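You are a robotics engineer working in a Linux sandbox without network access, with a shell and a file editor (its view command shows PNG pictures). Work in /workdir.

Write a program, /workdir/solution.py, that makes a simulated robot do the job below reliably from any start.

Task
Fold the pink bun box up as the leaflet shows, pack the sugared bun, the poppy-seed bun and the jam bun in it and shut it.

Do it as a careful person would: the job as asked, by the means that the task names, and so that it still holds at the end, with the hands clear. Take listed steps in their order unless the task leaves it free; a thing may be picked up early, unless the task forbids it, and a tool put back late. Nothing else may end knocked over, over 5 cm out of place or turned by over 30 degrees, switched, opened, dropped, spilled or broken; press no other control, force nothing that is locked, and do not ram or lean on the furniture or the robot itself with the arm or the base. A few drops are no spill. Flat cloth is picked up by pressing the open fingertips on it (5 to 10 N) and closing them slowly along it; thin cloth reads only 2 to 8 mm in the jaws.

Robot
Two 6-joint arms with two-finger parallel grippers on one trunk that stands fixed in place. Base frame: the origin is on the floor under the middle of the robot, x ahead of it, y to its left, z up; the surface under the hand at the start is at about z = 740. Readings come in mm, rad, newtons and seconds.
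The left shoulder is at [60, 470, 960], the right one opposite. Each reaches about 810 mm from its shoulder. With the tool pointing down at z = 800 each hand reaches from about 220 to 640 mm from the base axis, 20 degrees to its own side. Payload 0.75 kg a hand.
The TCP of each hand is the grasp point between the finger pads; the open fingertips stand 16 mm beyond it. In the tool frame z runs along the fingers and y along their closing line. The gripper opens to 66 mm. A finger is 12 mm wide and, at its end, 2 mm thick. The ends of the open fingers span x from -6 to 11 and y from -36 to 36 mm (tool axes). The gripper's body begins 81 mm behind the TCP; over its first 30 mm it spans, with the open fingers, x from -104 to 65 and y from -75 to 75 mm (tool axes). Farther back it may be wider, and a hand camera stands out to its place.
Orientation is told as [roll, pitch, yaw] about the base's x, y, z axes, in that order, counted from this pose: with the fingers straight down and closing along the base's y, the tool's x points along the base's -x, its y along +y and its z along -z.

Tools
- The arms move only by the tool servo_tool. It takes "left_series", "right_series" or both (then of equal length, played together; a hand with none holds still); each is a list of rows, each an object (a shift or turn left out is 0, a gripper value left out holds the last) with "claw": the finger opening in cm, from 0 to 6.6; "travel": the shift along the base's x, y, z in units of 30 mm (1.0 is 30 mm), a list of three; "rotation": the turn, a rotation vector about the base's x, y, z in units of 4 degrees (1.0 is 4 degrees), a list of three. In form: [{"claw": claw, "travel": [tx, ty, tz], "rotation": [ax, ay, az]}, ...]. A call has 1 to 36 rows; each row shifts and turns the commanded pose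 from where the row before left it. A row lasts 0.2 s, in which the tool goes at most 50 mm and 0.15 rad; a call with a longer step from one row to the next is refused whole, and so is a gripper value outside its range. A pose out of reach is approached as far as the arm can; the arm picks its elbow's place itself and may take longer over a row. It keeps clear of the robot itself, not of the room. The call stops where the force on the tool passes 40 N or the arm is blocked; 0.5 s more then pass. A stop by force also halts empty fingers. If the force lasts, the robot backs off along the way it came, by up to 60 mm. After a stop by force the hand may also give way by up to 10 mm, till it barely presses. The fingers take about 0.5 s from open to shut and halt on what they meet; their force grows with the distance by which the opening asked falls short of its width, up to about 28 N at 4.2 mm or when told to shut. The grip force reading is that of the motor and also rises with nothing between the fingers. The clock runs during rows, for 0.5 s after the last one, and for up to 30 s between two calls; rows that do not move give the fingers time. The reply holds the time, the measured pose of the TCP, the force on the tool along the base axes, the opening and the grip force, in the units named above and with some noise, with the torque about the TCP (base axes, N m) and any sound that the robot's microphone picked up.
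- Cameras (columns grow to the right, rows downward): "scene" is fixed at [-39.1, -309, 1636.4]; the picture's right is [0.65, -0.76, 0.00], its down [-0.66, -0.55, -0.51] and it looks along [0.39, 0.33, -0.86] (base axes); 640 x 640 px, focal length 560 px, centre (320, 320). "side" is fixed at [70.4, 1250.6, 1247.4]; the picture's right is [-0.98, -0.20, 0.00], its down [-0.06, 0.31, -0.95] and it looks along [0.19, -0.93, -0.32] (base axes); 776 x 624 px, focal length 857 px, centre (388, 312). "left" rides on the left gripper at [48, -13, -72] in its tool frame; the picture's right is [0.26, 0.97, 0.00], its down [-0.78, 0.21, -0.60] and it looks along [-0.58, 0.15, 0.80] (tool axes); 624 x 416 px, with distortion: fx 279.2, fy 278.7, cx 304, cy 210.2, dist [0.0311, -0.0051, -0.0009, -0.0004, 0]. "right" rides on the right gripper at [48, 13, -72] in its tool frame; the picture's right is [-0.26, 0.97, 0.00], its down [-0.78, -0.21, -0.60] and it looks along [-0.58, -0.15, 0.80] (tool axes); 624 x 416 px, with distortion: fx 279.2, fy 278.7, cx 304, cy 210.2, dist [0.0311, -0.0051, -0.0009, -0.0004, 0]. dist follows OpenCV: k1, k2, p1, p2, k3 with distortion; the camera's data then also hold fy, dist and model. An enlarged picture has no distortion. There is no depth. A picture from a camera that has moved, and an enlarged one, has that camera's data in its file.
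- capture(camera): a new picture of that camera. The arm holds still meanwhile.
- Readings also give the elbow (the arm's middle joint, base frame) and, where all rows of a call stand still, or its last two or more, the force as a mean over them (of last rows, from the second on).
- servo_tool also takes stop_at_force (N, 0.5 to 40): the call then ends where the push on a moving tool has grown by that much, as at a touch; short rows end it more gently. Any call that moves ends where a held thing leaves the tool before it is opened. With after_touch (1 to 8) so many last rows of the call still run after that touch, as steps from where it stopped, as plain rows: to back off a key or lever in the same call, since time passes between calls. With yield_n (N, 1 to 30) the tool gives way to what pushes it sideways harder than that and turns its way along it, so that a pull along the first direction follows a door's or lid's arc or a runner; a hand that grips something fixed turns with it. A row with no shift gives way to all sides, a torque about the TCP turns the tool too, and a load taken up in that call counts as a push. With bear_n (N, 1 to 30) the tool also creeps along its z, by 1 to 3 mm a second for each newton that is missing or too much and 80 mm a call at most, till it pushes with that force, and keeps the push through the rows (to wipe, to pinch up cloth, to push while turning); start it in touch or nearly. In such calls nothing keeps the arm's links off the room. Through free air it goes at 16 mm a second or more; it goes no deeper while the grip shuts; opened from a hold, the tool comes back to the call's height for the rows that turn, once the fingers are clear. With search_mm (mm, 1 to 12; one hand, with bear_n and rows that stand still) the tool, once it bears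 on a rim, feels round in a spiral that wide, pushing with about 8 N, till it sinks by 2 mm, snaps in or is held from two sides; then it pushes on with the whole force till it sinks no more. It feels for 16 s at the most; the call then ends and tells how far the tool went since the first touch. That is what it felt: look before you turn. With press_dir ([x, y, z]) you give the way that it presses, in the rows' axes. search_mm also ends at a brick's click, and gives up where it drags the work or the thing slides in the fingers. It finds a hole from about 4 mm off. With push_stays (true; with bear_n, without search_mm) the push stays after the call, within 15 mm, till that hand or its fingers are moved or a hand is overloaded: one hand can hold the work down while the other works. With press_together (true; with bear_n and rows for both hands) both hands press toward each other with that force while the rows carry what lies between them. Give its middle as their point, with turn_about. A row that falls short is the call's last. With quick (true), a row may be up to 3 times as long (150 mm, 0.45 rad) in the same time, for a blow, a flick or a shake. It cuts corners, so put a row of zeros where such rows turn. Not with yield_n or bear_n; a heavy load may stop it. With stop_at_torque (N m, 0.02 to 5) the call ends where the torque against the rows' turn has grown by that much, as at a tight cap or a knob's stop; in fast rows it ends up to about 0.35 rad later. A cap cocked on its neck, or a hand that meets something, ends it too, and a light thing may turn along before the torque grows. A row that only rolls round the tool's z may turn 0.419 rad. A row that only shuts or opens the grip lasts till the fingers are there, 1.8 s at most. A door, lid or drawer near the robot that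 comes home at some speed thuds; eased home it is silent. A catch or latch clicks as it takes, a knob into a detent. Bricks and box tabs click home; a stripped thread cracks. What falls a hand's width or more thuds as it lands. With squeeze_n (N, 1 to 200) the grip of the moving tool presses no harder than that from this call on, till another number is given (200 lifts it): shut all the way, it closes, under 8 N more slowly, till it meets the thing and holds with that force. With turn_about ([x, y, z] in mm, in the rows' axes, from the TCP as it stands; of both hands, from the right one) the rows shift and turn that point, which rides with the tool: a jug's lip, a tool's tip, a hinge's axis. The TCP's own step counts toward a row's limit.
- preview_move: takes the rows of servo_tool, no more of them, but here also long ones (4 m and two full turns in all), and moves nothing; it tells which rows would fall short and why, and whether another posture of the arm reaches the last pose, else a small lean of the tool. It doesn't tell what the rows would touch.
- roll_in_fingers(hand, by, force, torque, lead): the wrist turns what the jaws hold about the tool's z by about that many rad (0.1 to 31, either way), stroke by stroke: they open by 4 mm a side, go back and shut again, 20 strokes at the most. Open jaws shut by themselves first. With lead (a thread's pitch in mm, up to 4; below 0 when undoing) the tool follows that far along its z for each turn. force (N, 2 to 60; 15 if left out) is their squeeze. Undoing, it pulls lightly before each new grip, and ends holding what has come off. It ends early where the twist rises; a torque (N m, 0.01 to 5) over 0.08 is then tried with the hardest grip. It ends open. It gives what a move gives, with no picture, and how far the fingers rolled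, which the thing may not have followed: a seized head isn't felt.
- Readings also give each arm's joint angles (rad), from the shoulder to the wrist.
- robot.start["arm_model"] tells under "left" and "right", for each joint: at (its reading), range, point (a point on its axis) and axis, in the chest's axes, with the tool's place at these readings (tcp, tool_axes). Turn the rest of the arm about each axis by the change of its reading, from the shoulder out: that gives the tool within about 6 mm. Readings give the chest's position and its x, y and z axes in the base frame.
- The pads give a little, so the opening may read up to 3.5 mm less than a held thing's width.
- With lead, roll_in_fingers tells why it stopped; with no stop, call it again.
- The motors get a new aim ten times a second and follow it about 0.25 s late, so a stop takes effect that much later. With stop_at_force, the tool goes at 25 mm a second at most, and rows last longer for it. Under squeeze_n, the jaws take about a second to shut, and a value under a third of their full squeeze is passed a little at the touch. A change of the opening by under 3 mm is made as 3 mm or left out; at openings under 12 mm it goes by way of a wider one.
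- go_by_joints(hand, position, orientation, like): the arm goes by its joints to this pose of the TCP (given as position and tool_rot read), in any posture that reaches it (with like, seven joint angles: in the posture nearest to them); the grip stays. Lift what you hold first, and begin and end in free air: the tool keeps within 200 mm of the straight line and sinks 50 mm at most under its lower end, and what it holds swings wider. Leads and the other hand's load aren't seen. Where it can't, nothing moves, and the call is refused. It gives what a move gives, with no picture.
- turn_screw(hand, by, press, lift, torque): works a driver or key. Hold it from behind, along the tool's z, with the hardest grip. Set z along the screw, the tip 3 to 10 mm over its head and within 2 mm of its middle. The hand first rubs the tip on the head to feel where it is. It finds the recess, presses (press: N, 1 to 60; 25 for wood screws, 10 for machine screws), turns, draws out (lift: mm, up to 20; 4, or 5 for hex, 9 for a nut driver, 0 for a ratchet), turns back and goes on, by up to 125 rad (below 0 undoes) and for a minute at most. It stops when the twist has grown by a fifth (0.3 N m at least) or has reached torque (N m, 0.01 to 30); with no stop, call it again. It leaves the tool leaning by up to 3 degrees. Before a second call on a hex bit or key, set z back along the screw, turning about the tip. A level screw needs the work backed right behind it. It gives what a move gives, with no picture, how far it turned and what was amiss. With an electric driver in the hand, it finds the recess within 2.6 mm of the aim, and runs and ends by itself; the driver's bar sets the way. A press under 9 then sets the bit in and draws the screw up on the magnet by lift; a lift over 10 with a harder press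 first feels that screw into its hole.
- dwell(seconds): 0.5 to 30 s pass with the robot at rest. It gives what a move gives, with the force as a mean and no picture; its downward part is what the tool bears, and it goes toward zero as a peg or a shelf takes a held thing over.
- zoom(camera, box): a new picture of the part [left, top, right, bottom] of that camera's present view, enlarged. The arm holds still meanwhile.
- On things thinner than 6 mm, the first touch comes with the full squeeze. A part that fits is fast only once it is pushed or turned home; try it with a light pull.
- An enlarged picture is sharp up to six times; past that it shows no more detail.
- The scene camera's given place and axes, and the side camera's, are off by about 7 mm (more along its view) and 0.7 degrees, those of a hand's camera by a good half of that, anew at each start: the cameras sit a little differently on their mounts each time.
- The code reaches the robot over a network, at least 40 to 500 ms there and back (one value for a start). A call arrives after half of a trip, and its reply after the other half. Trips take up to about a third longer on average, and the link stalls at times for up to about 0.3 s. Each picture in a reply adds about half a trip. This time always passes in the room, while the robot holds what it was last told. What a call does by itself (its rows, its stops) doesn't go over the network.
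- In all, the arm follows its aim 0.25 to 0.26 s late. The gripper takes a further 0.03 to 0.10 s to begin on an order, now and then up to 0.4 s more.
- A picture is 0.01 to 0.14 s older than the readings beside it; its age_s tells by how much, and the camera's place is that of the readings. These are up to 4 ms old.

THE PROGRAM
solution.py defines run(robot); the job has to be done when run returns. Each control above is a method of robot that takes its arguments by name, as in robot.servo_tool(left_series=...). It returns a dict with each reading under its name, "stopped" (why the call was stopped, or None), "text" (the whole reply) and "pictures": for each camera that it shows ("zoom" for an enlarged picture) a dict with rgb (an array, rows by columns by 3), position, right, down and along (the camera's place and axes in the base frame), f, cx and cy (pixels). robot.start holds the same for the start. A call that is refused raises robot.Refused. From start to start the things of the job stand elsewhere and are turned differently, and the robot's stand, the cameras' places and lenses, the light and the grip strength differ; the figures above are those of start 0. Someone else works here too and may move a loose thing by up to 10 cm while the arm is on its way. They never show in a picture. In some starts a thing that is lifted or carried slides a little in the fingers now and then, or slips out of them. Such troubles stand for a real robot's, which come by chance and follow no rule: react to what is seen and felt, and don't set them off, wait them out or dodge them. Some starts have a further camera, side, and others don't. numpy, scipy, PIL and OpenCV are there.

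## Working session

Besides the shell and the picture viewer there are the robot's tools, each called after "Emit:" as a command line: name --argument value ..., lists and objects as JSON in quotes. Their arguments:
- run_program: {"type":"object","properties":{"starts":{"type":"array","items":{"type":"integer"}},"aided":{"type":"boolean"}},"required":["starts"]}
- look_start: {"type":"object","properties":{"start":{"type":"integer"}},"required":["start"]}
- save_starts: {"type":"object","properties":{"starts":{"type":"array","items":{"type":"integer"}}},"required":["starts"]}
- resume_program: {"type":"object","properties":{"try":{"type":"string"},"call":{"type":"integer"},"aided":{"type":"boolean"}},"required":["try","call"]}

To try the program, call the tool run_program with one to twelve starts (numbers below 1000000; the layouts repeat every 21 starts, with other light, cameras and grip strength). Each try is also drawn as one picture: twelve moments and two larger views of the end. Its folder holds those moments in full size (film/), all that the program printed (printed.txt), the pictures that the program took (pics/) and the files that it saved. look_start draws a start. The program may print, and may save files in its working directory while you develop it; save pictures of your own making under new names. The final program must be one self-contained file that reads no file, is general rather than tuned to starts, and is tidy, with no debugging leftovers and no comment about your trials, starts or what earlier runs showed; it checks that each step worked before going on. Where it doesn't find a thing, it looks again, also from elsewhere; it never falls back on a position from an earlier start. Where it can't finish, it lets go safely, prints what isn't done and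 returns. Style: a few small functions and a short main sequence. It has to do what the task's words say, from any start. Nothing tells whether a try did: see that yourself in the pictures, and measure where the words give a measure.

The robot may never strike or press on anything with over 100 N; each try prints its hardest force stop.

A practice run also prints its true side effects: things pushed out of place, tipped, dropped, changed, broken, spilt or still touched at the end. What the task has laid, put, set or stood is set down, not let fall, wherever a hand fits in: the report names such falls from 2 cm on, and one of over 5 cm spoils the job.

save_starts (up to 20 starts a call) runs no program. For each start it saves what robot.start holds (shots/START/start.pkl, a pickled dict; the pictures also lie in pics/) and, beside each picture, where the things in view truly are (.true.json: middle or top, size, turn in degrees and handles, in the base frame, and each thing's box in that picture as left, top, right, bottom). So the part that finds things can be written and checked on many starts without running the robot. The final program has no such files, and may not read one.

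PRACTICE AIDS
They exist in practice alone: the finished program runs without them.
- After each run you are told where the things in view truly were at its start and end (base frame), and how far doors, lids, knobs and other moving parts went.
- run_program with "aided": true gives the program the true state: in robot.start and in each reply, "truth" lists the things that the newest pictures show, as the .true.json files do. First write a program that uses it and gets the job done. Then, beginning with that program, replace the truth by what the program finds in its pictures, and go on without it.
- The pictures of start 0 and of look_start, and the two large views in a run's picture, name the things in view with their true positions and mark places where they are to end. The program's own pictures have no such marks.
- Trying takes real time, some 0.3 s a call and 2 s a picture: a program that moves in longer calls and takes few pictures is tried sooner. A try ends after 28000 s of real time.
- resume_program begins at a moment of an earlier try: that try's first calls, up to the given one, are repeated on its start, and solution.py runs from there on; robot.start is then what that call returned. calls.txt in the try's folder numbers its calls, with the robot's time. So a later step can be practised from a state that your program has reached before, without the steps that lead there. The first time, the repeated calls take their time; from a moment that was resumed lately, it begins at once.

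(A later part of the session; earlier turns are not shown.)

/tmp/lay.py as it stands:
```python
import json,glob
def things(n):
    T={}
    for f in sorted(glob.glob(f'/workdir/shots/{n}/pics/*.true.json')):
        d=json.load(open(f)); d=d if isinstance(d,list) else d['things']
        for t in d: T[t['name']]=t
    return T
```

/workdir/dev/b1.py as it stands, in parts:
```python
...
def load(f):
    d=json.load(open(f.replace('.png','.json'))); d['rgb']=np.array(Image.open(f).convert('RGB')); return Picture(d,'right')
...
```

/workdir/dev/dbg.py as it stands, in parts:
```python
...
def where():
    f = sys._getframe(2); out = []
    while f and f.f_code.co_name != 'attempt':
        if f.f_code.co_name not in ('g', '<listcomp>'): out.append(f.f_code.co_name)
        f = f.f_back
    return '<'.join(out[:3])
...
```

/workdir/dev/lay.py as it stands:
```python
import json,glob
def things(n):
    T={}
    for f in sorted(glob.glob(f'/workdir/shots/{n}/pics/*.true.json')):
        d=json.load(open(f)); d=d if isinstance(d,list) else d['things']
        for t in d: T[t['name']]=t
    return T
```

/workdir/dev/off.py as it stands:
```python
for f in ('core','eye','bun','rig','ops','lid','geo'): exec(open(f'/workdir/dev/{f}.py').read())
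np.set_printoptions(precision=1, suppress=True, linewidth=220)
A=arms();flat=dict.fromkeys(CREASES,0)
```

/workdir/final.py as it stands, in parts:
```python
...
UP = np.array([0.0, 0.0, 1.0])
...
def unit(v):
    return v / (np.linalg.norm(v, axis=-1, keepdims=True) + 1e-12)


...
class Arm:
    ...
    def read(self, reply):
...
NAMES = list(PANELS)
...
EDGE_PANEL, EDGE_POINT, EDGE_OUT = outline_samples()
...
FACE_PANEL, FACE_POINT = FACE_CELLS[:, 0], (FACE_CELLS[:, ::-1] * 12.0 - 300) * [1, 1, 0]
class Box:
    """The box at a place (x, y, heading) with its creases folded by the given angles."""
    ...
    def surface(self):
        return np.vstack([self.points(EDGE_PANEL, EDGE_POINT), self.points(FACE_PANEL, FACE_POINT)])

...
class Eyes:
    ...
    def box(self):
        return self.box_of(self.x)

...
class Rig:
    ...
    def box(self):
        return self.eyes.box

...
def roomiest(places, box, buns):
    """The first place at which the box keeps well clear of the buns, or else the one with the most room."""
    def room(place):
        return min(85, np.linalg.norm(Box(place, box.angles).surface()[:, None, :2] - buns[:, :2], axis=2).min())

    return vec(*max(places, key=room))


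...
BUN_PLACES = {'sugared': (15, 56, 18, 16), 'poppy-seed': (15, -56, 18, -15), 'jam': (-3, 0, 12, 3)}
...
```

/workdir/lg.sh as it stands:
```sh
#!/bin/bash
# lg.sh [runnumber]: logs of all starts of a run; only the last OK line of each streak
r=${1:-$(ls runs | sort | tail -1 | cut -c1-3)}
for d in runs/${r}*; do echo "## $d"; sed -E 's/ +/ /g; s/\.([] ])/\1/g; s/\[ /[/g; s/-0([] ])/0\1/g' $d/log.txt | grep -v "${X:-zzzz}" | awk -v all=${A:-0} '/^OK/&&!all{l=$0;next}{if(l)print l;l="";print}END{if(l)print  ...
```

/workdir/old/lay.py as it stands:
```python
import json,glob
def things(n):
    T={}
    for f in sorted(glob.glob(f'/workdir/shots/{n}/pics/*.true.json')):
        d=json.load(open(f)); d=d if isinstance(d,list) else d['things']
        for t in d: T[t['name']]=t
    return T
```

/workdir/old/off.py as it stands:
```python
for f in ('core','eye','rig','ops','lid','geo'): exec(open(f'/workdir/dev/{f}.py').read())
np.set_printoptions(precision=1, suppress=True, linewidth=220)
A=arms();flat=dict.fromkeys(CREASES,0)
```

```bash
cd /workdir; X='look<locate<approach\|TEXT.*click\| bun \(sug\|pop\|jam\)' W=210 ./lg.sh 093
```

```text
## runs/093_start129
 search<survey [376 258 4] err[-6 -7 1] 
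OK 1 c=257 t=456 [359 206 741] 0 t0 front=12 lbe=22 rbe?=22 ri?=16 | err[-4 1 0] 
 274 look<check<sweep_over<fold_front left False 54 / 103 err[-5 1 1] lfe+15 rfe+15
OK 5 c=364 t=653 [364 202 741] -1 t0 front=90 lbe=94 lfe=-15 rbe?=95 rfe?=89 ri?=16 | err[-3 5 0] lfe+15
 MOVED 380 sugared bun [379 -98 762] [381 -95 762]
 MOVED 385 sugared bun [381 -93 762] [383 -88 762]
 MOVED 385 poppy-seed bun [461 -121 762] [462 -118 762]
OK 6 c=416 t=749 [367 202 741] 0 t0 front=90 lbe=94 lfe=-15 rbe?=95 rfe?=89 ro?=37 rt?=11 ri?=92 | err[-3 4 0] lfe+15
 MOVED 468 bun platter [461 -121 745] [462 -118 745]
OK 7 c=471 t=862 [374 200 741] -2 t0 front=90 back?=85 lbe=89 lfe=-15 rbe?=90 rfe?=90 ro?=90 rt?=91 ri?=88 | err[-2 2 0] lfe+15
 MOVED 485 sugared bun [383 -88 762] [381 -114 762]
 MOVED 485 poppy-seed bun [462 -118 762] [463 -134 762]
 MOVED 485 jam bun [542 -148 762] [545 -154 762]
 MOVED 485 bun platter [462 -118 745] [463 -134 745]
OK 14 c=887 t=1633 [353 50 741] -7 t0 front?=89 back?=91 lid?=91 tuck?=88 lw=96 lbe=90 lfe=90 lo=90 lt=85 li=94 rw?=103 rbe?=90 rfe?=90 ro?=90 rt?=90 ri?=90 | err[-4 1 0] lw-4 lt+5 li-4
## runs/093_start132
 search<survey [388 46 -12] err[12 10 1] 
OK 0 c=36 t=48 [376 36 741] -13 t0 | err[-5 -1 0] [353 176 0] [345 50 0]
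 STOP 188 row 5 (left hand): the held thing left the tool; the commanded pose is now the [-1 1 -1] [2 0 1]
OK 12 c=635 t=1118 [352 45 741] -1 t0 front?=91 back?=89 lbe=90 lfe=90 lo=90 lt=87 li=93 rbe?=90 rfe?=90 ro?=90 rt?=90 ri?=90 | err[-6 0 0] 
 653 look<locate<deliver<pack_bun right False 26 / 51 err[-6 0 0] 
OK 14 c=758 t=1345 [356 48 741] -4 t0 front?=89 back?=91 lid?=91 tuck?=89 lw=96 lbe=90 lfe=90 lo=90 lt=86 li=93 rw?=103 rbe?=90 rfe?=90 ro?=90 rt=89 ri?=90 | err[-7 2 0] lw-4 lt+4
## runs/093_start133
 search<survey [312 34 -18] err[2 4 -1] 
OK 0 c=36 t=48 [310 30 741] -17 t0 | err[-5 -1 -1] [353 176 0] [341 58 0]
 MOVED 54 sugared bun [400 -179 763] [452 -42 764]
 MOVED 54 poppy-seed bun [482 -204 763] [512 -101 763]
 MOVED 54 jam bun [563 -228 763] [573 -160 763]
 57 look<locate<drag<arrange left False 38 / 218 err[-9 22 17] 
 58 look<locate<drag<arrange scene False 19 / 319 err[-9 22 17] 
 search<locate<drag<arrange [366 149 -18] err[-1 -6 1] 
 TROUBLE 58 locate<drag<arrange the box was moved | [367 155 741] -19 t0 
 MOVED 62 bun platter [482 -203 746] [512 -102 746]
 MOVED 92 sugared bun [452 -42 764] [457 -33 764]
 MOVED 92 poppy-seed bun [512 -101 763] [516 -94 763]
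 MOVED 92 jam bun [573 -160 763] [574 -155 763]
 95 look<locate<drag<arrange left False 32 / 222 err[-16 13 18] 
 96 look<locate<drag<arrange scene False 30 / 318 err[-16 13 18] 
 search<locate<drag<arrange [368 153 -19] err[-4 -11 0] 
 TROUBLE 96 locate<drag<arrange the box was moved | [372 164 741] -19 t0 
 MOVED 100 bun platter [512 -102 746] [516 -95 746]
 MOVED 126 sugared bun [457 -33 764] [459 -30 764]
 129 look<locate<drag<arrange left False 34 / 218 err[-22 7 18] 
 130 look<locate<drag<arrange scene False 23 / 308 err[-22 7 18] 
 search<locate<drag<arrange [369 163 -19] err[-6 -5 0] 
 TROUBLE 130 locate<drag<arrange the box was moved | [375 168 741] -19 t0 
 MOVED 134 bun platter [516 -95 746] [517 -92 746]
 MOVED 166 sugared bun [459 -30 764] [462 -26 764]
 MOVED 166 poppy-seed bun [517 -92 763] [519 -89 763]
 169 look<locate<drag<arrange left False 41 / 217 err[-25 5 18] 
 170 look<locate<drag<arrange scene False 28 / 313 err[-25 5 18] 
 search<locate<drag<arrange [377 177 -21] err[-1 5 -2] 
 TROUBLE 170 locate<drag<arrange the box was moved | [378 172 741] -19 t0 
 MOVED 172 bun platter [517 -92 746] [519 -89 746]
 MOVED 199 sugared bun [462 -26 764] [464 -23 764]
 MOVED 199 poppy-seed bun [519 -89 763] [521 -86 763]
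 202 look<locate<drag<arrange left False 42 / 216 err[-26 3 19] 
 203 look<locate<drag<arrange scene False 27 / 311 err[-26 3 19] 
 search<locate<drag<arrange [381 178 -18] err[2 3 1] 
 TROUBLE 203 locate<drag<arrange the box was moved | [379 175 741] -19 t0 
FAILED 1 lift the edges of the flaps
## runs/093_start135
 search<survey [320 130 -30] err[-7 8 2] 
OK 1 c=253 t=402 [375 197 741] -3 t0 front=12 lbe=20 rbe?=23 ri?=16 | err[-7 0 0] 
 275 look<check<sweep_over<fold_front left False 39 / 84 err[-7 1 1] lfe+13 rfe+13
OK 6 c=405 t=666 [384 199 741] -3 t0 front=89 lbe=91 lfe=-13 rbe?=93 rfe?=88 ro?=39 rt?=10 ri?=92 | err[-8 3 0] lfe+13
 418 look<check<raise_back<close_side scene False 49 / 86 err[-10 2 -2] back+5 lfe+13 rbe-5
 TROUBLE 418 check<raise_back<close_side the back does not stay folded | [386 199 741] -1 t0 front=89 back=83 lbe=88 lfe=-13 rbe=93 rfe=88 ro?=39 rt?=10 ri?=92
 429 look<review left False 86 / 265 err[33 2 -6] front+8 back+57 lfe+13 rbe-5
 429 look<review scene False 20 / 70 err[33 2 -6] front+8 back+57 lfe+13 rbe-5
 search<review [356 189 3] err[13 -10 0] front+8 back+57 lfe+13 rbe-5
 430 look<locate<review left False 78 / 253 err[13 -10 0] front+8 back+73 lfe+13 rbe-5 ro+18 rt-16
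 431 look<locate<review scene False 36 / 68 err[13 -10 0] front+8 back+73 lfe+13 rbe-5 ro+18 rt-16
 search<locate<review [356 189 3] err[13 -10 0] front+8 back+73 lfe+13 rbe-5 ro+18 rt-16
 431 look<locate<review scene False 35 / 67 err[13 -10 0] front+8 back+73 lfe+13 rbe-5 ro+18 rt-16
 431 look<locate<review left False 78 / 253 err[13 -10 0] front+8 back+73 lfe+13 rbe-5 ro+18 rt-16
 TROUBLE 431 locate<review the box is not to be seen | [343 199 768] 3 t31 front=82 back=31 lbe=88 lfe=-13 rbe=93 rfe=88 ro=37 rt=9 ri=91
 439 look<review left False 79 / 253 err[13 -10 0] front+8 back+73 lfe+13 rbe-5 ro+18 rt-16
 439 look<review scene False 17 / 137 err[13 -10 0] front+8 back+73 lfe+13 rbe-5 ro+18 rt-16
 search<review [356 193 1] err[13 -6 -2] front+8 back+73 lfe+13 rbe-5 ro+18 rt-16
 440 look<locate<review left False 84 / 252 err[13 -6 -2] front+8 back+73 lfe+13 rbe-5 ro+18 rt-16 ri-23
 441 look<locate<review scene False 20 / 55 err[13 -6 -2] front+8 back+73 lfe+13 rbe-5 ro+18 rt-16 ri-23
 search<locate<review [356 197 3] err[13 -2 0] front+8 back+73 lfe+13 rbe-5 ro+18 rt-16 ri-23
 441 look<locate<review scene False 19 / 53 err[13 -2 0] front+8 back+73 lfe+13 rbe-5 ro+18 rt-16 ri-23
 441 look<locate<review left False 81 / 240 err[13 -2 0] front+8 back+73 lfe+13 rbe-5 ro+18 rt-16 ri-23
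 TROUBLE 441 locate<review the box is not to be seen | [343 199 768] 3 t31 front=82 back=31 lbe=88 lfe=-13 rbe=93 rfe=88 ro=37 rt=9 ri=91
 449 look<review left False 84 / 248 err[13 -2 0] front+8 back+73 lfe+13 rbe-5 ro+18 rt-16 ri-23
 449 look<review scene False 40 / 74 err[13 -2 0] front+8 back+73 lfe+13 rbe-5 ro+18 rt-16 ri-23
 search<review [356 193 3] err[13 -6 0] front+8 back+73 lfe+13 rbe-5 ro+18 rt-16 ri-23
 450 look<locate<review left False 85 / 256 err[13 -6 0] front+8 back+73 lfe+13 rbe-5 ro+18 rt-16 ri-23
 451 look<locate<review scene False 35 / 67 err[13 -6 0] front+8 back+73 lfe+13 rbe-5 ro+18 rt-16 ri-23
 search<locate<review [356 189 3] err[13 -10 0] front+8 back+73 lfe+13 rbe-5 ro+18 rt-16 ri-23
 451 look<locate<review scene False 34 / 66 err[13 -10 0] front+8 back+73 lfe+13 rbe-5 ro+18 rt-16 ri-23
 451 look<locate<review left False 84 / 258 err[13 -10 0] front+8 back+73 lfe+13 rbe-5 ro+18 rt-16 ri-23
 TROUBLE 451 locate<review the box is not to be seen | [343 199 768] 3 t31 front=82 back=31 lbe=88 lfe=-13 rbe=93 rfe=88 ro=37 rt=9 ri=91
 457 look<review left False 82 / 255 err[13 -10 0] front+8 back+73 lfe+13 rbe-5 ro+18 rt-16 ri-23
 457 look<review scene False 26 / 58 err[13 -10 0] front+8 back+73 lfe+13 rbe-5 ro+18 rt-16 ri-23
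 search<review [356 193 1] err[13 -6 -2] front+8 back+73 lfe+13 rbe-5 ro+18 rt-16 ri-23
 458 look<locate<review left False 103 / 261 err[13 -6 -2] front+8 back+73 lfe+13 rbe-5 ro+18 rt-16 ri-23
 459 look<locate<review scene False 28 / 59 err[13 -6 -2] front+8 back+73 lfe+13 rbe-5 ro+18 rt-16 ri-23
 search<locate<review [356 197 3] err[13 -2 0] front+8 back+73 lfe+13 rbe-5 ro+18 rt-16 ri-23
 459 look<locate<review scene False 27 / 58 err[13 -2 0] front+8 back+73 lfe+13 rbe-5 ro+18 rt-16 ri-23
 459 look<locate<review left False 87 / 239 err[13 -2 0] front+8 back+73 lfe+13 rbe-5 ro+18 rt-16 ri-23
 TROUBLE 459 locate<review the box is not to be seen | [343 199 768] 3 t31 front=82 back=31 lbe=88 lfe=-13 rbe=93 rfe=88 ro=37 rt=9 ri=91
FAILED 7 lock the right wall
## runs/093_start138
 search<survey [292 58 38] err[11 -2 4] 
OK 0 c=36 t=46 [281 60 741] 34 t0 | err[-2 -1 0] [353 176 0] [345 50 0]
 search<locate<approach<drag [359 27 76] err[78 -33 42] 
 TROUBLE 45 locate<approach<drag the box is not to be seen | [281 60 741] 34 t0 
 54 look<review left False 28 / 136 err[78 -33 42] 
 54 look<review scene False 56 / 273 err[78 -33 42] 
 search<review [279 63 34] err[-2 3 0] 
 search<locate<approach<drag [275 68 34] err[-6 8 0] 
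 TROUBLE 63 locate<approach<drag the box is not to be seen | [281 60 741] 34 t0 
 search<locate<approach<drag [371 12 78] err[90 -48 44] front+48
 TROUBLE 84 locate<approach<drag the box is not to be seen | [281 60 741] 34 t0 
 93 look<review left False 33 / 137 err[90 -48 44] front+48
 93 look<review scene False 65 / 293 err[90 -48 44] front+48
 search<review [275 72 34] err[-6 12 0] front+48
 search<locate<approach<drag [371 12 76] err[90 -48 42] front+48
 TROUBLE 101 locate<approach<drag the box is not to be seen | [281 60 741] 34 t0 
 108 look<review left False 30 / 136 err[90 -48 42] front+48
 108 look<review scene False 64 / 290 err[90 -48 42] front+48
 search<review [275 72 34] err[-6 12 0] front+48
 search<locate<approach<drag [375 5 80] err[94 -55 46] front+48
 TROUBLE 117 locate<approach<drag the box is not to be seen | [281 60 741] 34 t0 
FAILED 1 lift the edges of the flaps
## runs/093_start139
 search<survey [340 66 14] err[0 -2 -1] 
OK 0 c=36 t=63 [340 68 741] 15 t0 | err[-3 0 0] [353 176 0] [345 50 0]
 STOP 172 row 4 (left hand): the held thing left the tool; the commanded pose is now the [-2 1 1] [0 -1 1]
OK 14 c=755 t=1626 [351 61 741] -6 t0 front?=89 back?=91 lid=91 tuck?=88 lw=98 lbe=90 lfe=90 lo=90 lt=86 li=93 rw?=103 rbe?=90 rfe?=90 ro?=90 rt?=89 ri?=90 | err[-1 3 0] lid-4 lw-6 lt+4
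## runs/093_start140
 search<survey [324 118 6] err[5 22 -2] 
OK 1 c=225 t=366 [359 187 741] -2 t0 front=12 lbe=17 rbe?=22 ri?=16 | err[1 1 0] 
 245 look<check<sweep_over<fold_front left False 44 / 81 err[1 1 0] lfe+13 rfe+13
OK 11 c=641 t=1094 [342 46 741] -3 t0 front?=91 back?=89 lbe=90 lfe=90 lo=90 lt=86 li=93 rbe?=90 rfe?=90 ro?=90 rt?=87 ri?=93 | err[4 1 0] 
 TROUBLE 652 pack_bun the poppy-seed bun was moved | [342 46 741] -3 t0 front?=91 back?=89 lbe?=90 lfe?=90 lo?=90 lt?=86 li?=93 rbe=90 rfe=90 ro=90 rt=87 ri=93
OK 14 c=830 t=1417 [345 45 741] -4 t0 front?=89 back?=91 lid?=91 tuck?=88 lw=97 lbe=90 lfe=90 lo=90 lt=85 li=94 rw?=103 rbe?=90 rfe?=90 ro?=90 rt=86 ri?=93 | err[3 1 0] lw-5 lt+5 li-4 rt+4
## runs/093_start141
 search<survey [352 130 24] err[0 -19 0] 
OK 0 c=32 t=45 [352 149 741] 24 t0 | err[-2 0 -1] [353 176 0] [341 58 0]
 STOP 140 row 6 (left hand): the held thing left the tool; the commanded pose is now the [1 -2 2] [1 0 1]
 STOP 271 row 5 (left hand): the held thing left the tool; the commanded pose is now the [-1 0 -2] [-1 0 -1]
OK 1 c=278 t=477 [366 178 741] 1 t0 front=12 lbe=22 rbe?=16 ri?=13 | err[-5 1 0] 
 297 look<check<sweep_over<fold_front left False 60 / 105 err[-6 0 0] lfe+11 rfe+10
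OK 6 c=454 t=791 [372 196 741] 0 t0 front=88 lbe=92 lfe=-11 rbe?=91 rfe?=90 ro?=38 rt?=9 ri?=92 | err[-6 3 0] lfe+11
 476 look<look<raise_back<close_side scene False 85 / 142 err[-2 2 2] lfe+11
OK 9 c=658 t=1168 [348 55 741] -2 t0 front?=91 back?=86 lbe=89 lfe=90 lo=38 lt=11 li=92 rbe?=90 rfe?=90 ro?=90 rt?=94 ri?=86 | err[-3 1 0] lfe+4
 TROUBLE 716 lock_wall<close_side the left wall does not click home | [330 52 741] -17 t0 front=88 back=85 lbe=86 lfe=89 lo=52 lt=36 li=77 rbe?=90 rfe?=90 ro?=90 rt=93 ri?=86
 728 look<review left False 10 / 108 err[14 4 15] lbe+5 lfe+5 lo+37 lt-26 li+16
 728 look<review scene False 21 / 64 err[14 4 15] lbe+5 lfe+5 lo+37 lt-26 li+16
 search<review [336 84 -14] err[6 32 3] lbe+5 lfe+5 lo+37 lt-26 li+16
 729 look<locate<review left False 51 / 139 err[6 32 3] lbe+5 lfe+5 lo+37 lt+62 li+16
 730 look<locate<review scene False 85 / 145 err[6 32 3] lbe+5 lfe+5 lo+37 lt+62 li+16
 search<locate<review [336 88 -14] err[6 36 3] lbe+5 lfe+5 lo+37 lt+62 li+16
 730 look<locate<review left False 47 / 128 err[8 27 2] lbe+5 lfe+5 lo+34 lt+62 li+16
 752 look<locate<carry<arrange right False 6 / 44 err[19 35 14] li+16
 780 look<locate<carry<arrange right False 4 / 42 err[21 39 14] li+16 rt-4
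 806 look<locate<carry<arrange right False 4 / 41 err[23 43 13] li+16 rt-4
 825 look<locate<carry<arrange right False 6 / 66 err[23 43 13] li+16 rt-4
 846 look<locate<carry<arrange right False 3 / 44 err[24 46 13] li+16 rt-4
 TROUBLE 850 arrange<steady_box<close_side the box does not slide into place | [317 12 741] -13 t0 front?=88 back?=85 lbe?=86 lfe=89 lo=50 lt=36 li=78 rbe?=90 rfe?=90 ro?=90 rt?=94 ri?=86
 856 look<review left False 38 / 93 err[17 43 1] lbe+5 lfe+6 lo+42 lt+62 li+16
 857 look<locate<review left False 34 / 93 err[14 39 1] lbe+5 lfe+6 lo+74 lt+62 li+16
 858 look<locate<review scene False 82 / 138 err[14 39 1] lbe+5 lfe+6 lo+74 lt+62 li+16
 search<locate<review [327 51 -12] err[10 39 1] lbe+5 lfe+6 lo+74 lt+62 li+16
 858 look<locate<review scene False 82 / 139 err[10 39 1] lbe+5 lfe+6 lo+74 lt+62 li+16
 858 look<locate<review left False 34 / 92 err[10 39 1] lbe+5 lfe+6 lo+74 lt+62 li+16
 TROUBLE 858 locate<review the box is not to be seen | [317 12 741] -13 t0 front=88 back=85 lbe=86 lfe=89 lo=50 lt=36 li=78 rbe?=90 rfe?=90 ro?=90 rt?=94 ri?=86
 866 look<review left False 34 / 92 err[10 39 1] lbe+5 lfe+6 lo+74 lt+62 li+16
 866 look<review scene False 81 / 142 err[10 39 1] lbe+5 lfe+6 lo+74 lt+62 li+16
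 search<review [327 51 -12] err[10 39 1] lbe+5 lfe+6 lo+74 lt+62 li+16
 867 look<locate<review left False 35 / 91 err[10 39 1] lbe+5 lfe+6 lo+74 lt+62 li+16
 868 look<locate<review scene False 81 / 140 err[10 39 1] lbe+5 lfe+6 lo+74 lt+62 li+16
 search<locate<review [327 51 -12] err[10 39 1] lbe+5 lfe+6 lo+74 lt+62 li+16
 868 look<locate<review scene False 81 / 141 err[10 39 1] lbe+5 lfe+6 lo+74 lt+62 li+16
 868 look<locate<review left False 35 / 91 err[10 39 1] lbe+5 lfe+6 lo+74 lt+62 li+16
 TROUBLE 868 locate<review the box is not to be seen | [317 12 741] -13 t0 front=88 back=85 lbe=86 lfe=89 lo=50 lt=36 li=78 rbe?=90 rfe?=90 ro?=90 rt?=94 ri?=86
 874 look<review left False 34 / 91 err[10 39 1] lbe+5 lfe+6 lo+74 lt+62 li+16
 874 look<review scene False 81 / 140 err[10 39 1] lbe+5 lfe+6 lo+74 lt+62 li+16
 search<review [327 51 -12] err[10 39 1] lbe+5 lfe+6 lo+74 lt+62 li+16
 875 look<locate<review left False 35 / 92 err[10 39 1] lbe+5 lfe+6 lo+74 lt+62 li+16
 876 look<locate<review scene False 81 / 139 err[10 39 1] lbe+5 lfe+6 lo+74 lt+62 li+16
 search<locate<review [327 51 -12] err[10 39 1] lbe+5 lfe+6 lo+74 lt+62 li+16
 876 look<locate<review scene False 80 / 140 err[10 39 1] lbe+5 lfe+6 lo+74 lt+62 li+16
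 876 look<locate<review left False 35 / 92 err[10 39 1] lbe+5 lfe+6 lo+74 lt+62 li+16
 TROUBLE 876 locate<review the box is not to be seen | [317 12 741] -13 t0 front=88 back=85 lbe=86 lfe=89 lo=50 lt=36 li=78 rbe?=90 rfe?=90 ro?=90 rt?=94 ri?=86
FAILED 10 lock the left wall
## runs/093_start142
 search<survey [284 150 16] err[11 -7 0] 
OK 6 c=332 t=564 [363 192 741] -1 t0 front=89 lbe=91 lfe=-12 rbe?=91 rfe?=89 ro?=30 rt?=5 ri?=92 | err[3 3 0] lfe+12
 342 look<check<raise_back<close_side scene False 15 / 87 err[-2 2 -2] back+36 lfe+12
 TROUBLE 342 check<raise_back<close_side the back does not stay folded | [368 192 741] 1 t0 front=88 back=84 lbe=88 lfe=-12 rbe=91 rfe=89 ro?=30 rt?=5 ri?=92
 353 look<review left False 30 / 212 err[39 6 -8] front+10 back+89 lfe+12 rt+4
 353 look<review scene False 26 / 161 err[39 6 -8] front+10 back+89 lfe+12 rt+4
 search<review [342 182 7] err[15 -6 0] front+10 back+89 lfe+12 rt+4
 354 look<locate<review left False 108 / 267 err[15 -6 0] front+10 back+65 lfe+12 rt+4
 355 look<locate<review scene False 27 / 146 err[15 -6 0] front+10 back+65 lfe+12 rt+4
 search<locate<review [346 178 5] err[19 -10 -2] front+10 back+65 lfe+12 rt+4
 355 look<locate<review scene False 26 / 146 err[19 -10 -2] front+10 back+65 lfe+12 rt+4
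 355 look<locate<review left False 109 / 267 err[19 -10 -2] front+10 back+65 lfe+12 rt+4
 TROUBLE 355 locate<review the box is not to be seen | [327 188 768] 7 t31 front=80 back=31 lbe=88 lfe=-12 rbe?=91 rfe=89 ro=32 rt=5 ri=92
 363 look<review left False 106 / 265 err[19 -10 -2] front+10 back+65 lfe+12 rt+4
 363 look<review scene False 27 / 149 err[19 -10 -2] front+10 back+65 lfe+12 rt+4
 search<review [346 178 5] err[19 -10 -2] front+10 back+65 lfe+12 rt+4
 364 look<locate<review left False 107 / 266 err[19 -10 -2] front+10 back+65 lfe+12 rt+4
 365 look<locate<review scene False 27 / 152 err[19 -10 -2] front+10 back+65 lfe+12 rt+4
 search<locate<review [346 178 5] err[19 -10 -2] front+10 back+65 lfe+12 rt+4
 365 look<locate<review scene False 27 / 151 err[19 -10 -2] front+10 back+65 lfe+12 rt+4
 365 look<locate<review left False 107 / 266 err[19 -10 -2] front+10 back+65 lfe+12 rt+4
 TROUBLE 365 locate<review the box is not to be seen | [327 188 768] 7 t31 front=80 back=31 lbe=88 lfe=-12 rbe?=91 rfe=89 ro=32 rt=5 ri=92
 373 look<review left False 106 / 267 err[19 -10 -2] front+10 back+65 lfe+12 rt+4
 373 look<review scene False 26 / 147 err[19 -10 -2] front+10 back+65 lfe+12 rt+4
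 search<review [346 178 5] err[19 -10 -2] front+10 back+65 lfe+12 rt+4
 374 look<locate<review left False 107 / 267 err[19 -10 -2] front+10 back+65 lfe+12 rt+4
 375 look<locate<review scene False 26 / 147 err[19 -10 -2] front+10 back+65 lfe+12 rt+4
 search<locate<review [346 178 5] err[19 -10 -2] front+10 back+65 lfe+12 rt+4
 375 look<locate<review scene False 26 / 147 err[19 -10 -2] front+10 back+65 lfe+12 rt+4
 375 look<locate<review left False 107 / 267 err[19 -10 -2] front+10 back+65 lfe+12 rt+4
 TROUBLE 375 locate<review the box is not to be seen | [327 188 768] 7 t31 front=80 back=31 lbe=88 lfe=-12 rbe?=91 rfe=89 ro=32 rt=5 ri=92
 381 look<review left False 107 / 266 err[19 -10 -2] front+10 back+65 lfe+12 rt+4
 381 look<review scene False 27 / 147 err[19 -10 -2] front+10 back+65 lfe+12 rt+4
 search<review [346 178 5] err[19 -10 -2] front+10 back+65 lfe+12 rt+4
 382 look<locate<review left False 108 / 269 err[19 -10 -2] front+10 back+65 lfe+12 rt+4
 383 look<locate<review scene False 25 / 148 err[19 -10 -2] front+10 back+65 lfe+12 rt+4
 search<locate<review [346 178 5] err[19 -10 -2] front+10 back+65 lfe+12 rt+4
 383 look<locate<review scene False 25 / 147 err[19 -10 -2] front+10 back+65 lfe+12 rt+4
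 383 look<locate<review left False 108 / 269 err[19 -10 -2] front+10 back+65 lfe+12 rt+4
 TROUBLE 383 locate<review the box is not to be seen | [327 188 768] 7 t31 front=80 back=31 lbe=88 lfe=-12 rbe?=91 rfe=89 ro=32 rt=5 ri=92
FAILED 7 lock the right wall
## runs/093_start144
 search<survey [400 122 -34] err[14 8 -1] 
OK 0 c=36 t=47 [386 114 741] -33 t0 | err[0 2 0] [353 176 0] [345 50 0]
 STOP 247 row 1 (left hand): the force on the tool passed its limit at 40 N (the readings [0 0 2] [0 1 0]
OK 9 c=649 t=1095 [348 50 741] 0 t0 front?=91 back?=86 lbe=88 lfe=89 lo=38 lt=10 li=92 rbe?=90 rfe?=90 ro?=90 rt?=90 ri?=90 | err[-2 -2 -1] lfe+4
 695 look<check<lock_wall<close_side scene False 133 / 222 err[-1 1 1] lt+4
OK 14 c=872 t=1504 [352 57 741] -6 t0 front?=89 back?=91 lid?=91 tuck?=88 lw=98 lbe=90 lfe=90 lo=90 lt=86 li=94 rw?=103 rbe?=90 rfe?=90 ro?=90 rt?=89 ri?=90 | err[-2 3 0] lw-6 lt+4 li-4
## runs/093_start145
 search<survey [432 202 12] err[0 8 0] 
OK 14 c=766 t=1416 [359 50 741] -6 t0 front?=89 back?=91 lid=91 tuck?=89 lw=98 lbe=90 lfe=90 lo=90 lt=86 li=94 rw?=103 rbe?=90 rfe?=90 ro?=90 rt=89 ri?=90 | err[-5 0 0] lw-6 lt+4 li-4
## runs/093_start146
 search<survey [340 174 -24] err[-4 5 1] 
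OK 0 c=36 t=44 [344 169 741] -25 t0 | err[0 2 0] [353 176 0] [345 50 0]
 61 look<locate<drag<arrange left False 22 / 157 err[-2 -2 12] 
OK 2 c=274 t=442 [359 164 741] -2 t0 front=86 lbe=9 rbe?=22 rfe?=-8 ri?=16 | err[-2 -1 0] 
 STOP 310 row 5 (left hand): the held thing left the tool; the commanded pose is now the [0 0 0] [1 0 0]
OK 14 c=830 t=1408 [349 47 741] -4 t0 front?=89 back?=91 lid?=91 tuck?=88 lw=96 lbe=90 lfe=90 lo=90 lt=87 li=93 rw?=103 rbe?=90 rfe?=90 ro?=90 rt=90 ri?=89 | err[2 1 0] lw-4
```

```bash
cd /workdir && ls runs/093_start133 runs/093_start133/pics | head -50; cat mont.py; python3 mont.py runs/093_start133/pics/000_scene.png runs/093_start133/v03*.png
```

```text
runs/093_start133:
calls.txt
ck_0.pkl
film
film.png
log.txt
pics
printed.txt
solution.py
trace.txt
v01_57left.png
v02_58scene.png
v03_trouble.png
v04_95left.png
v05_96scene.png
v06_trouble.png
v07_129left.png
v08_130scene.png
v09_trouble.png
v10_169left.png
v11_170scene.png
v12_202left.png

runs/093_start133/pics:
000_left.json
000_left.png
000_right.json
000_right.png
000_scene.json
000_scene.png
000_side.json
000_side.png
006_left.json
006_left.png
007_right.json
007_right.png
008_scene.json
008_scene.png
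013_left.json
013_left.png
015_left.json
015_left.png
018_left.json
018_left.png
020_left.json
020_left.png
022_left.json
022_left.png
028_right.json
028_right.png
import sys
from PIL import Image, ImageDraw
def mont(files,out='pics/a.png',cols=None,w=None):
    ims=[Image.open(f).convert('RGB') for f in files]
    n=len(ims); cols=cols or (1 if n==1 else 2 if n<=4 else 3 if n<=9 else 4)
    w=w or min(max(m.width for m in ims),1200//cols)
    ims=[m.resize((w,int(m.height*w/m.width)),Image.LANCZOS) for m in ims]
    rows=[ims[i:i+cols] for i in range(0,n,cols)]
    W=Image.new('RGB',(w*cols,sum(max(m.height for m in r) for r in rows)))
    y=0;k=0
    for r in rows:
        for i,m in enumerate(r):
            ImageDraw.Draw(m).text((4,4),files[k].split('/')[-1],fill=(255,255,0));k+=1
            W.paste(m,(i*w,y))
        y+=max(m.height for m in r)
    W.save(out)
if __name__=='__main__':
    a=sys.argv[1:];kw={}
    while a[0].startswith('-'):
        k=a.pop(0);v=a.pop(0)
        if k=='-c':kw['cols']=int(v)
        if k=='-w':kw['w']=int(v)
        if k=='-o':kw['out']=v
    mont(a,**kw)
```

View /workdir/runs/093_start133/film.png

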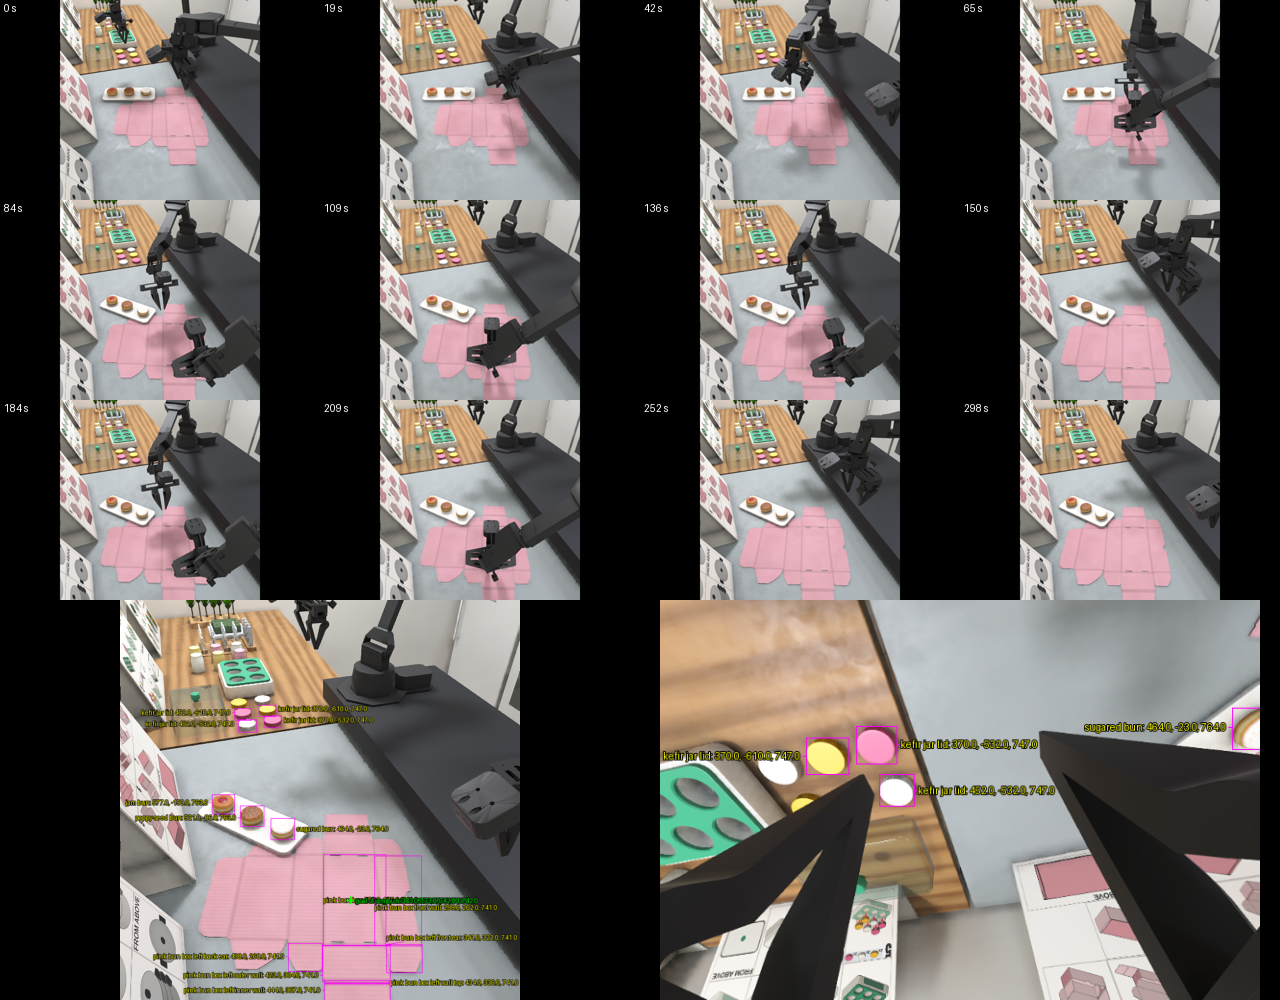

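```bash
cd /workdir && ls shots | tr '\n' ' '; cat dev/plan.py; python3 - <<'E'
import json,glob
f=sorted(glob.glob('shots/7/pics/*.true.json'));print(f)
for t in json.load(open(f[-1])) if isinstance(json.load(open(f[-1])),list) else json.load(open(f[-1])).get('things',[]):
    if 'platter' in t['name'] or 'bun' in t['name'] and 'box' not in t['name']: print(t)
E
```

```text
0 1 10 100 11 12 13 14 15 16 17 18 19 2 20 21 22 23 24 25 26 27 28 29 3 30 31 32 33 34 35 36 37 38 39 4 40 41 42 43 44 45 46 47 48 49 5 50 51 52 53 54 55 56 57 58 6 7 79 8 9 exec(open('/workdir/dev/off.py').read())
from lay import things
ang={**flat,**dict.fromkeys(UPRIGHT,90),'back':89,'left back ear':90,'left front ear':90,'left outer':90,'left top':90,'left inner':90}
class R(Rig):
    def __init__(s,box): s.arms=A; s._b=box
    box=property(lambda s:s._b)
rim = np.array([between(vec(24, 0, 0), vec(0, 24, 0), angle) + UP * 6 for angle in range(0, 360, 20)])
import sys,time
for n in eval(sys.argv[1]):
    T=things(n); buns={k:vec(*T[k+' bun']['centre']) for k in BUN_PLACES}
    line=f'{n:2d} '+' '.join(str(b[:2].astype(int)) for b in buns.values())
    place=roomiest([(345, 50, 0), (340, 58, 0), (336, 66, 0)], Box((0,0,0),{**flat,**dict.fromkeys(UPRIGHT, 90)}), np.array(list(buns.values())))
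    rig=R(Box(place,ang)); rig.packing_place=place; left=dict(buns); line+=f' {place[1]:.0f} |'
    for kind in BUN_PLACES:
        try:
            t=time.time(); at,(ahead,pitch)=choose_grasp(rig,kind,left); g=bun_pose(left.pop(kind),ahead,pitch); t=time.time()-t
            r=bun_route(rig.box,kind,g); way=[g.drawn_back(70),g]+r[:4]; rooms=[]
            for th in (Box(at,ang).surface(),np.vstack([vec(0,0,0),*(c+rim for c in left.values())])):
                rooms.append(min(a.toward(b,k).clearance(th) for a,b in zip(way,way[1:]) for k in np.linspace(0,1,6)))
            ok=''.join('.R'[A['right'].reaches(bun_route(Box(place+d,ang),kind,g)[3:])] for d in ((9,9,-5),(-9,-9,-5),(-9,9,5)))
            line+=f' {at[1]-place[1]:3.0f} {np.degrees(np.arctan2(ahead[1],ahead[0])):3.0f}/{pitch:2d}/{rooms[0]:3.0f},{rooms[1]:3.0f} {ok}'
        except Trouble: line+='   ---    '
    print(line,f'{t:.1f}',flush=True)
['shots/7/pics/000_left.true.json', 'shots/7/pics/000_right.true.json', 'shots/7/pics/000_scene.true.json', 'shots/7/pics/000_side.true.json']
{'name': 'sugared bun', 'centre': [401.0, -179.0, 763.0], 'size': [51.0, 50.0, 24.0], 'yaw': 73.0, 'tilt': 1, 'foot_top_z': [751.0, 776.0], 'box': [392, 391, 421, 411]}
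{'name': 'poppy-seed bun', 'centre': [482.0, -203.0, 763.0], 'size': [51.0, 50.0, 24.0], 'yaw': 143.0, 'tilt': 1, 'foot_top_z': [751.0, 776.0], 'box': [439, 390, 468, 411]}
{'name': 'jam bun', 'centre': [563.0, -228.0, 763.0], 'size': [51.0, 50.0, 24.0], 'yaw': -147.0, 'tilt': 1, 'foot_top_z': [750.0, 775.0], 'box': [486, 390, 515, 410]}
{'name': 'bun platter', 'centre': [482.0, -203.0, 746.0], 'size': [104.0, 260.0, 10.0], 'yaw': -107.0, 'tilt': 1, 'foot_top_z': [740.0, 753.0], 'box': [381, 396, 529, 423]}
```

```bash
cd /workdir && cat dev/off.py dev/lay.py; cat > dev/ovl.py <<'E'
exec(open('/workdir/dev/off.py').read())
from lay import things
import sys
for n in eval(sys.argv[1]):
    T=things(n); b=T['pink bun box']; box=Box((*b['centre'][:2],b['yaw']+90),flat)
    B=np.array([T[k+' bun']['centre'] for k in BUN_PLACES],float); c=B.mean(0); a=unit((B[2]-B[0])*[1,1,0]); w=np.cross(UP,a)
    def gap(box):
        S=box.surface()-c; d=np.c_[np.abs(S@a)-130,np.abs(S@w)-52]
        g=np.where((d<0).all(1),d.max(1),np.linalg.norm(np.maximum(d,0),axis=1)); i=g.argmin()
        return g[i],NAMES[np.r_[EDGE_PANEL,FACE_PANEL][i]]
    ahead = np.clip(box.surface()[:, 0].min() + 60, 353, 360)
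    fp = roomiest([(ahead, y, 0) for y in np.linspace(176 + (ahead - 353) * 0.7, 210, 8)], box, B)
    way=min(gap(Box(box.place+(fp-box.place)*k,flat))[0] for k in np.linspace(0,1,9))
    print(n,box.place,'platter',c.round(),'z',B[:,2],'gap %.0f %s'%gap(box),'| way %.0f'%way,'| flat',fp,'%.0f %s'%gap(Box(fp,flat)))
E
cd dev && python3 ovl.py 'range(21)'; python3 ovl.py '[28,49]'
```

```text
for f in ('core','eye','bun','rig','ops','lid','geo'): exec(open(f'/workdir/dev/{f}.py').read())
np.set_printoptions(precision=1, suppress=True, linewidth=220)
A=arms();flat=dict.fromkeys(CREASES,0)
import json,glob
def things(n):
    T={}
    for f in sorted(glob.glob(f'/workdir/shots/{n}/pics/*.true.json')):
        d=json.load(open(f)); d=d if isinstance(d,list) else d['things']
        for t in d: T[t['name']]=t
    return TTraceback (most recent call last):
  File "/workdir/dev/ovl.py", line 1, in <module>
    exec(open('/workdir/dev/off.py').read())
    ~~~~^^^^^^^^^^^^^^^^^^^^^^^^^^^^^^^^^^^^
  File "<string>", line 3, in <module>
  File "<string>", line 65, in arms
FileNotFoundError: [Errno 2] No such file or directory: 'shots/14/start.pkl'
Traceback (most recent call last):
  File "/workdir/dev/ovl.py", line 1, in <module>
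    exec(open('/workdir/dev/off.py').read())
    ~~~~^^^^^^^^^^^^^^^^^^^^^^^^^^^^^^^^^^^^
  File "<string>", line 3, in <module>
  File "<string>", line 65, in arms
FileNotFoundError: [Errno 2] No such file or directory: 'shots/14/start.pkl'
```

```bash
cd /workdir && python3 dev/ovl.py 'range(21)'; python3 dev/ovl.py '[28,49]'; python3 mont.py -c 2 -w 640 runs/093_start133/pics/008_scene.png runs/093_start133/pics/007_right.png
```

```text
0 [282. 162. -14.] platter [ 381. -192.  762.] z [762. 762. 762.] gap 79 right inner | way 79 | flat [353. 176.   0.] 81 right inner
1 [366. 112.  21.] platter [ 469. -197.  762.] z [762. 762. 762.] gap 15 right inner | way 15 | flat [353. 176.   0.] 72 right inner
2 [312.  71.  27.] platter [ 478. -330.  762.] z [762. 762. 762.] gap 69 right inner | way 69 | flat [353. 176.   0.] 154 right inner
3 [382. 265.   3.] platter [ 460. -124.  762.] z [762. 762. 762.] gap 66 right inner | way 14 | flat [353. 210.   0.] 14 right inner
4 [336.  70. -39.] platter [ 499. -262.  762.] z [762. 762. 762.] gap -3 right wing | way -3 | flat [353. 176.   0.] 98 right inner
5 [301. 163. -27.] platter [ 426. -260.  762.] z [762. 762. 762.] gap 72 right wing | way 72 | flat [353. 176.   0.] 77 right inner
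6 [376.  36. -13.] platter [ 520. -292.  762.] z [762. 762. 762.] gap 3 right wing | way 3 | flat [353. 176.   0.] 169 right inner
7 [310.  30. -17.] platter [ 482. -203.  763.] z [763. 763. 763.] gap -30 right wing | way -30 | flat [353. 176.   0.] 59 right inner
8 [264. 301.  19.] platter [ 419. -153.  762.] z [762. 762. 762.] gap 189 right inner | way 49 | flat [353. 176.   0.] 49 right inner
9 [327. 121. -32.] platter [ 490. -243.  762.] z [762. 762. 762.] gap 79 right wing | way 79 | flat [353. 176.   0.] 130 right inner
10 [320. 189. -22.] platter [ 357. -216.  762.] z [762. 762. 762.] gap 55 right inner | way 46 | flat [353. 176.   0.] 48 right inner
11 [328. 246.  -9.] platter [569. -60. 762.] z [762. 762. 762.] gap 24 right wing | way 23 | flat [353. 210.   0.] 29 right back ear
12 [281.  60.  34.] platter [ 498. -365.  762.] z [762. 762. 762.] gap 102 right inner | way 102 | flat [353. 176.   0.] 191 right inner
13 [340.  68.  15.] platter [ 515. -193.  762.] z [762. 762. 762.] gap 10 right back ear | way 10 | flat [353. 176.   0.] 49 right inner
14 [319.  96.   8.] platter [ 554. -263.  762.] z [762. 762. 762.] gap 71 right inner | way 71 | flat [353. 176.   0.] 121 right inner
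15 [352. 149.  24.] platter [ 365. -217.  762.] z [762. 762. 762.] gap 48 right inner | way 48 | flat [353. 176.   0.] 76 right inner
16 [273. 157.  16.] platter [ 483. -213.  762.] z [762. 762. 762.] gap 105 right inner | way 87 | flat [353. 176.   0.] 87 right inner
17 [292. 184.  18.] platter [ 442. -180.  762.] z [762. 762. 762.] gap 28 right inner | way 28 | flat [353. 210.   0.] 35 right inner
18 [386. 114. -33.] platter [ 505. -249.  762.] z [762. 762. 762.] gap 30 right wing | way 30 | flat [353. 176.   0.] 82 right inner
19 [432. 194.  12.] platter [ 619. -148.  762.] z [762. 762. 762.] gap 58 right inner | way 52 | flat [356.5 178.4   0. ] 53 right wing
20 [344. 169. -25.] platter [ 507. -249.  762.] z [762. 762. 762.] gap 88 tuck | way 88 | flat [353. 176.   0.] 137 right wing
28 [310.  30. -17.] platter [ 482. -204.  763.] z [763. 763. 763.] gap -29 right wing | way -29 | flat [353. 176.   0.] 60 right inner
49 [310.  30. -17.] platter [ 482. -203.  763.] z [763. 763. 763.] gap -30 right wing | way -30 | flat [353. 176.   0.] 59 right inner
```

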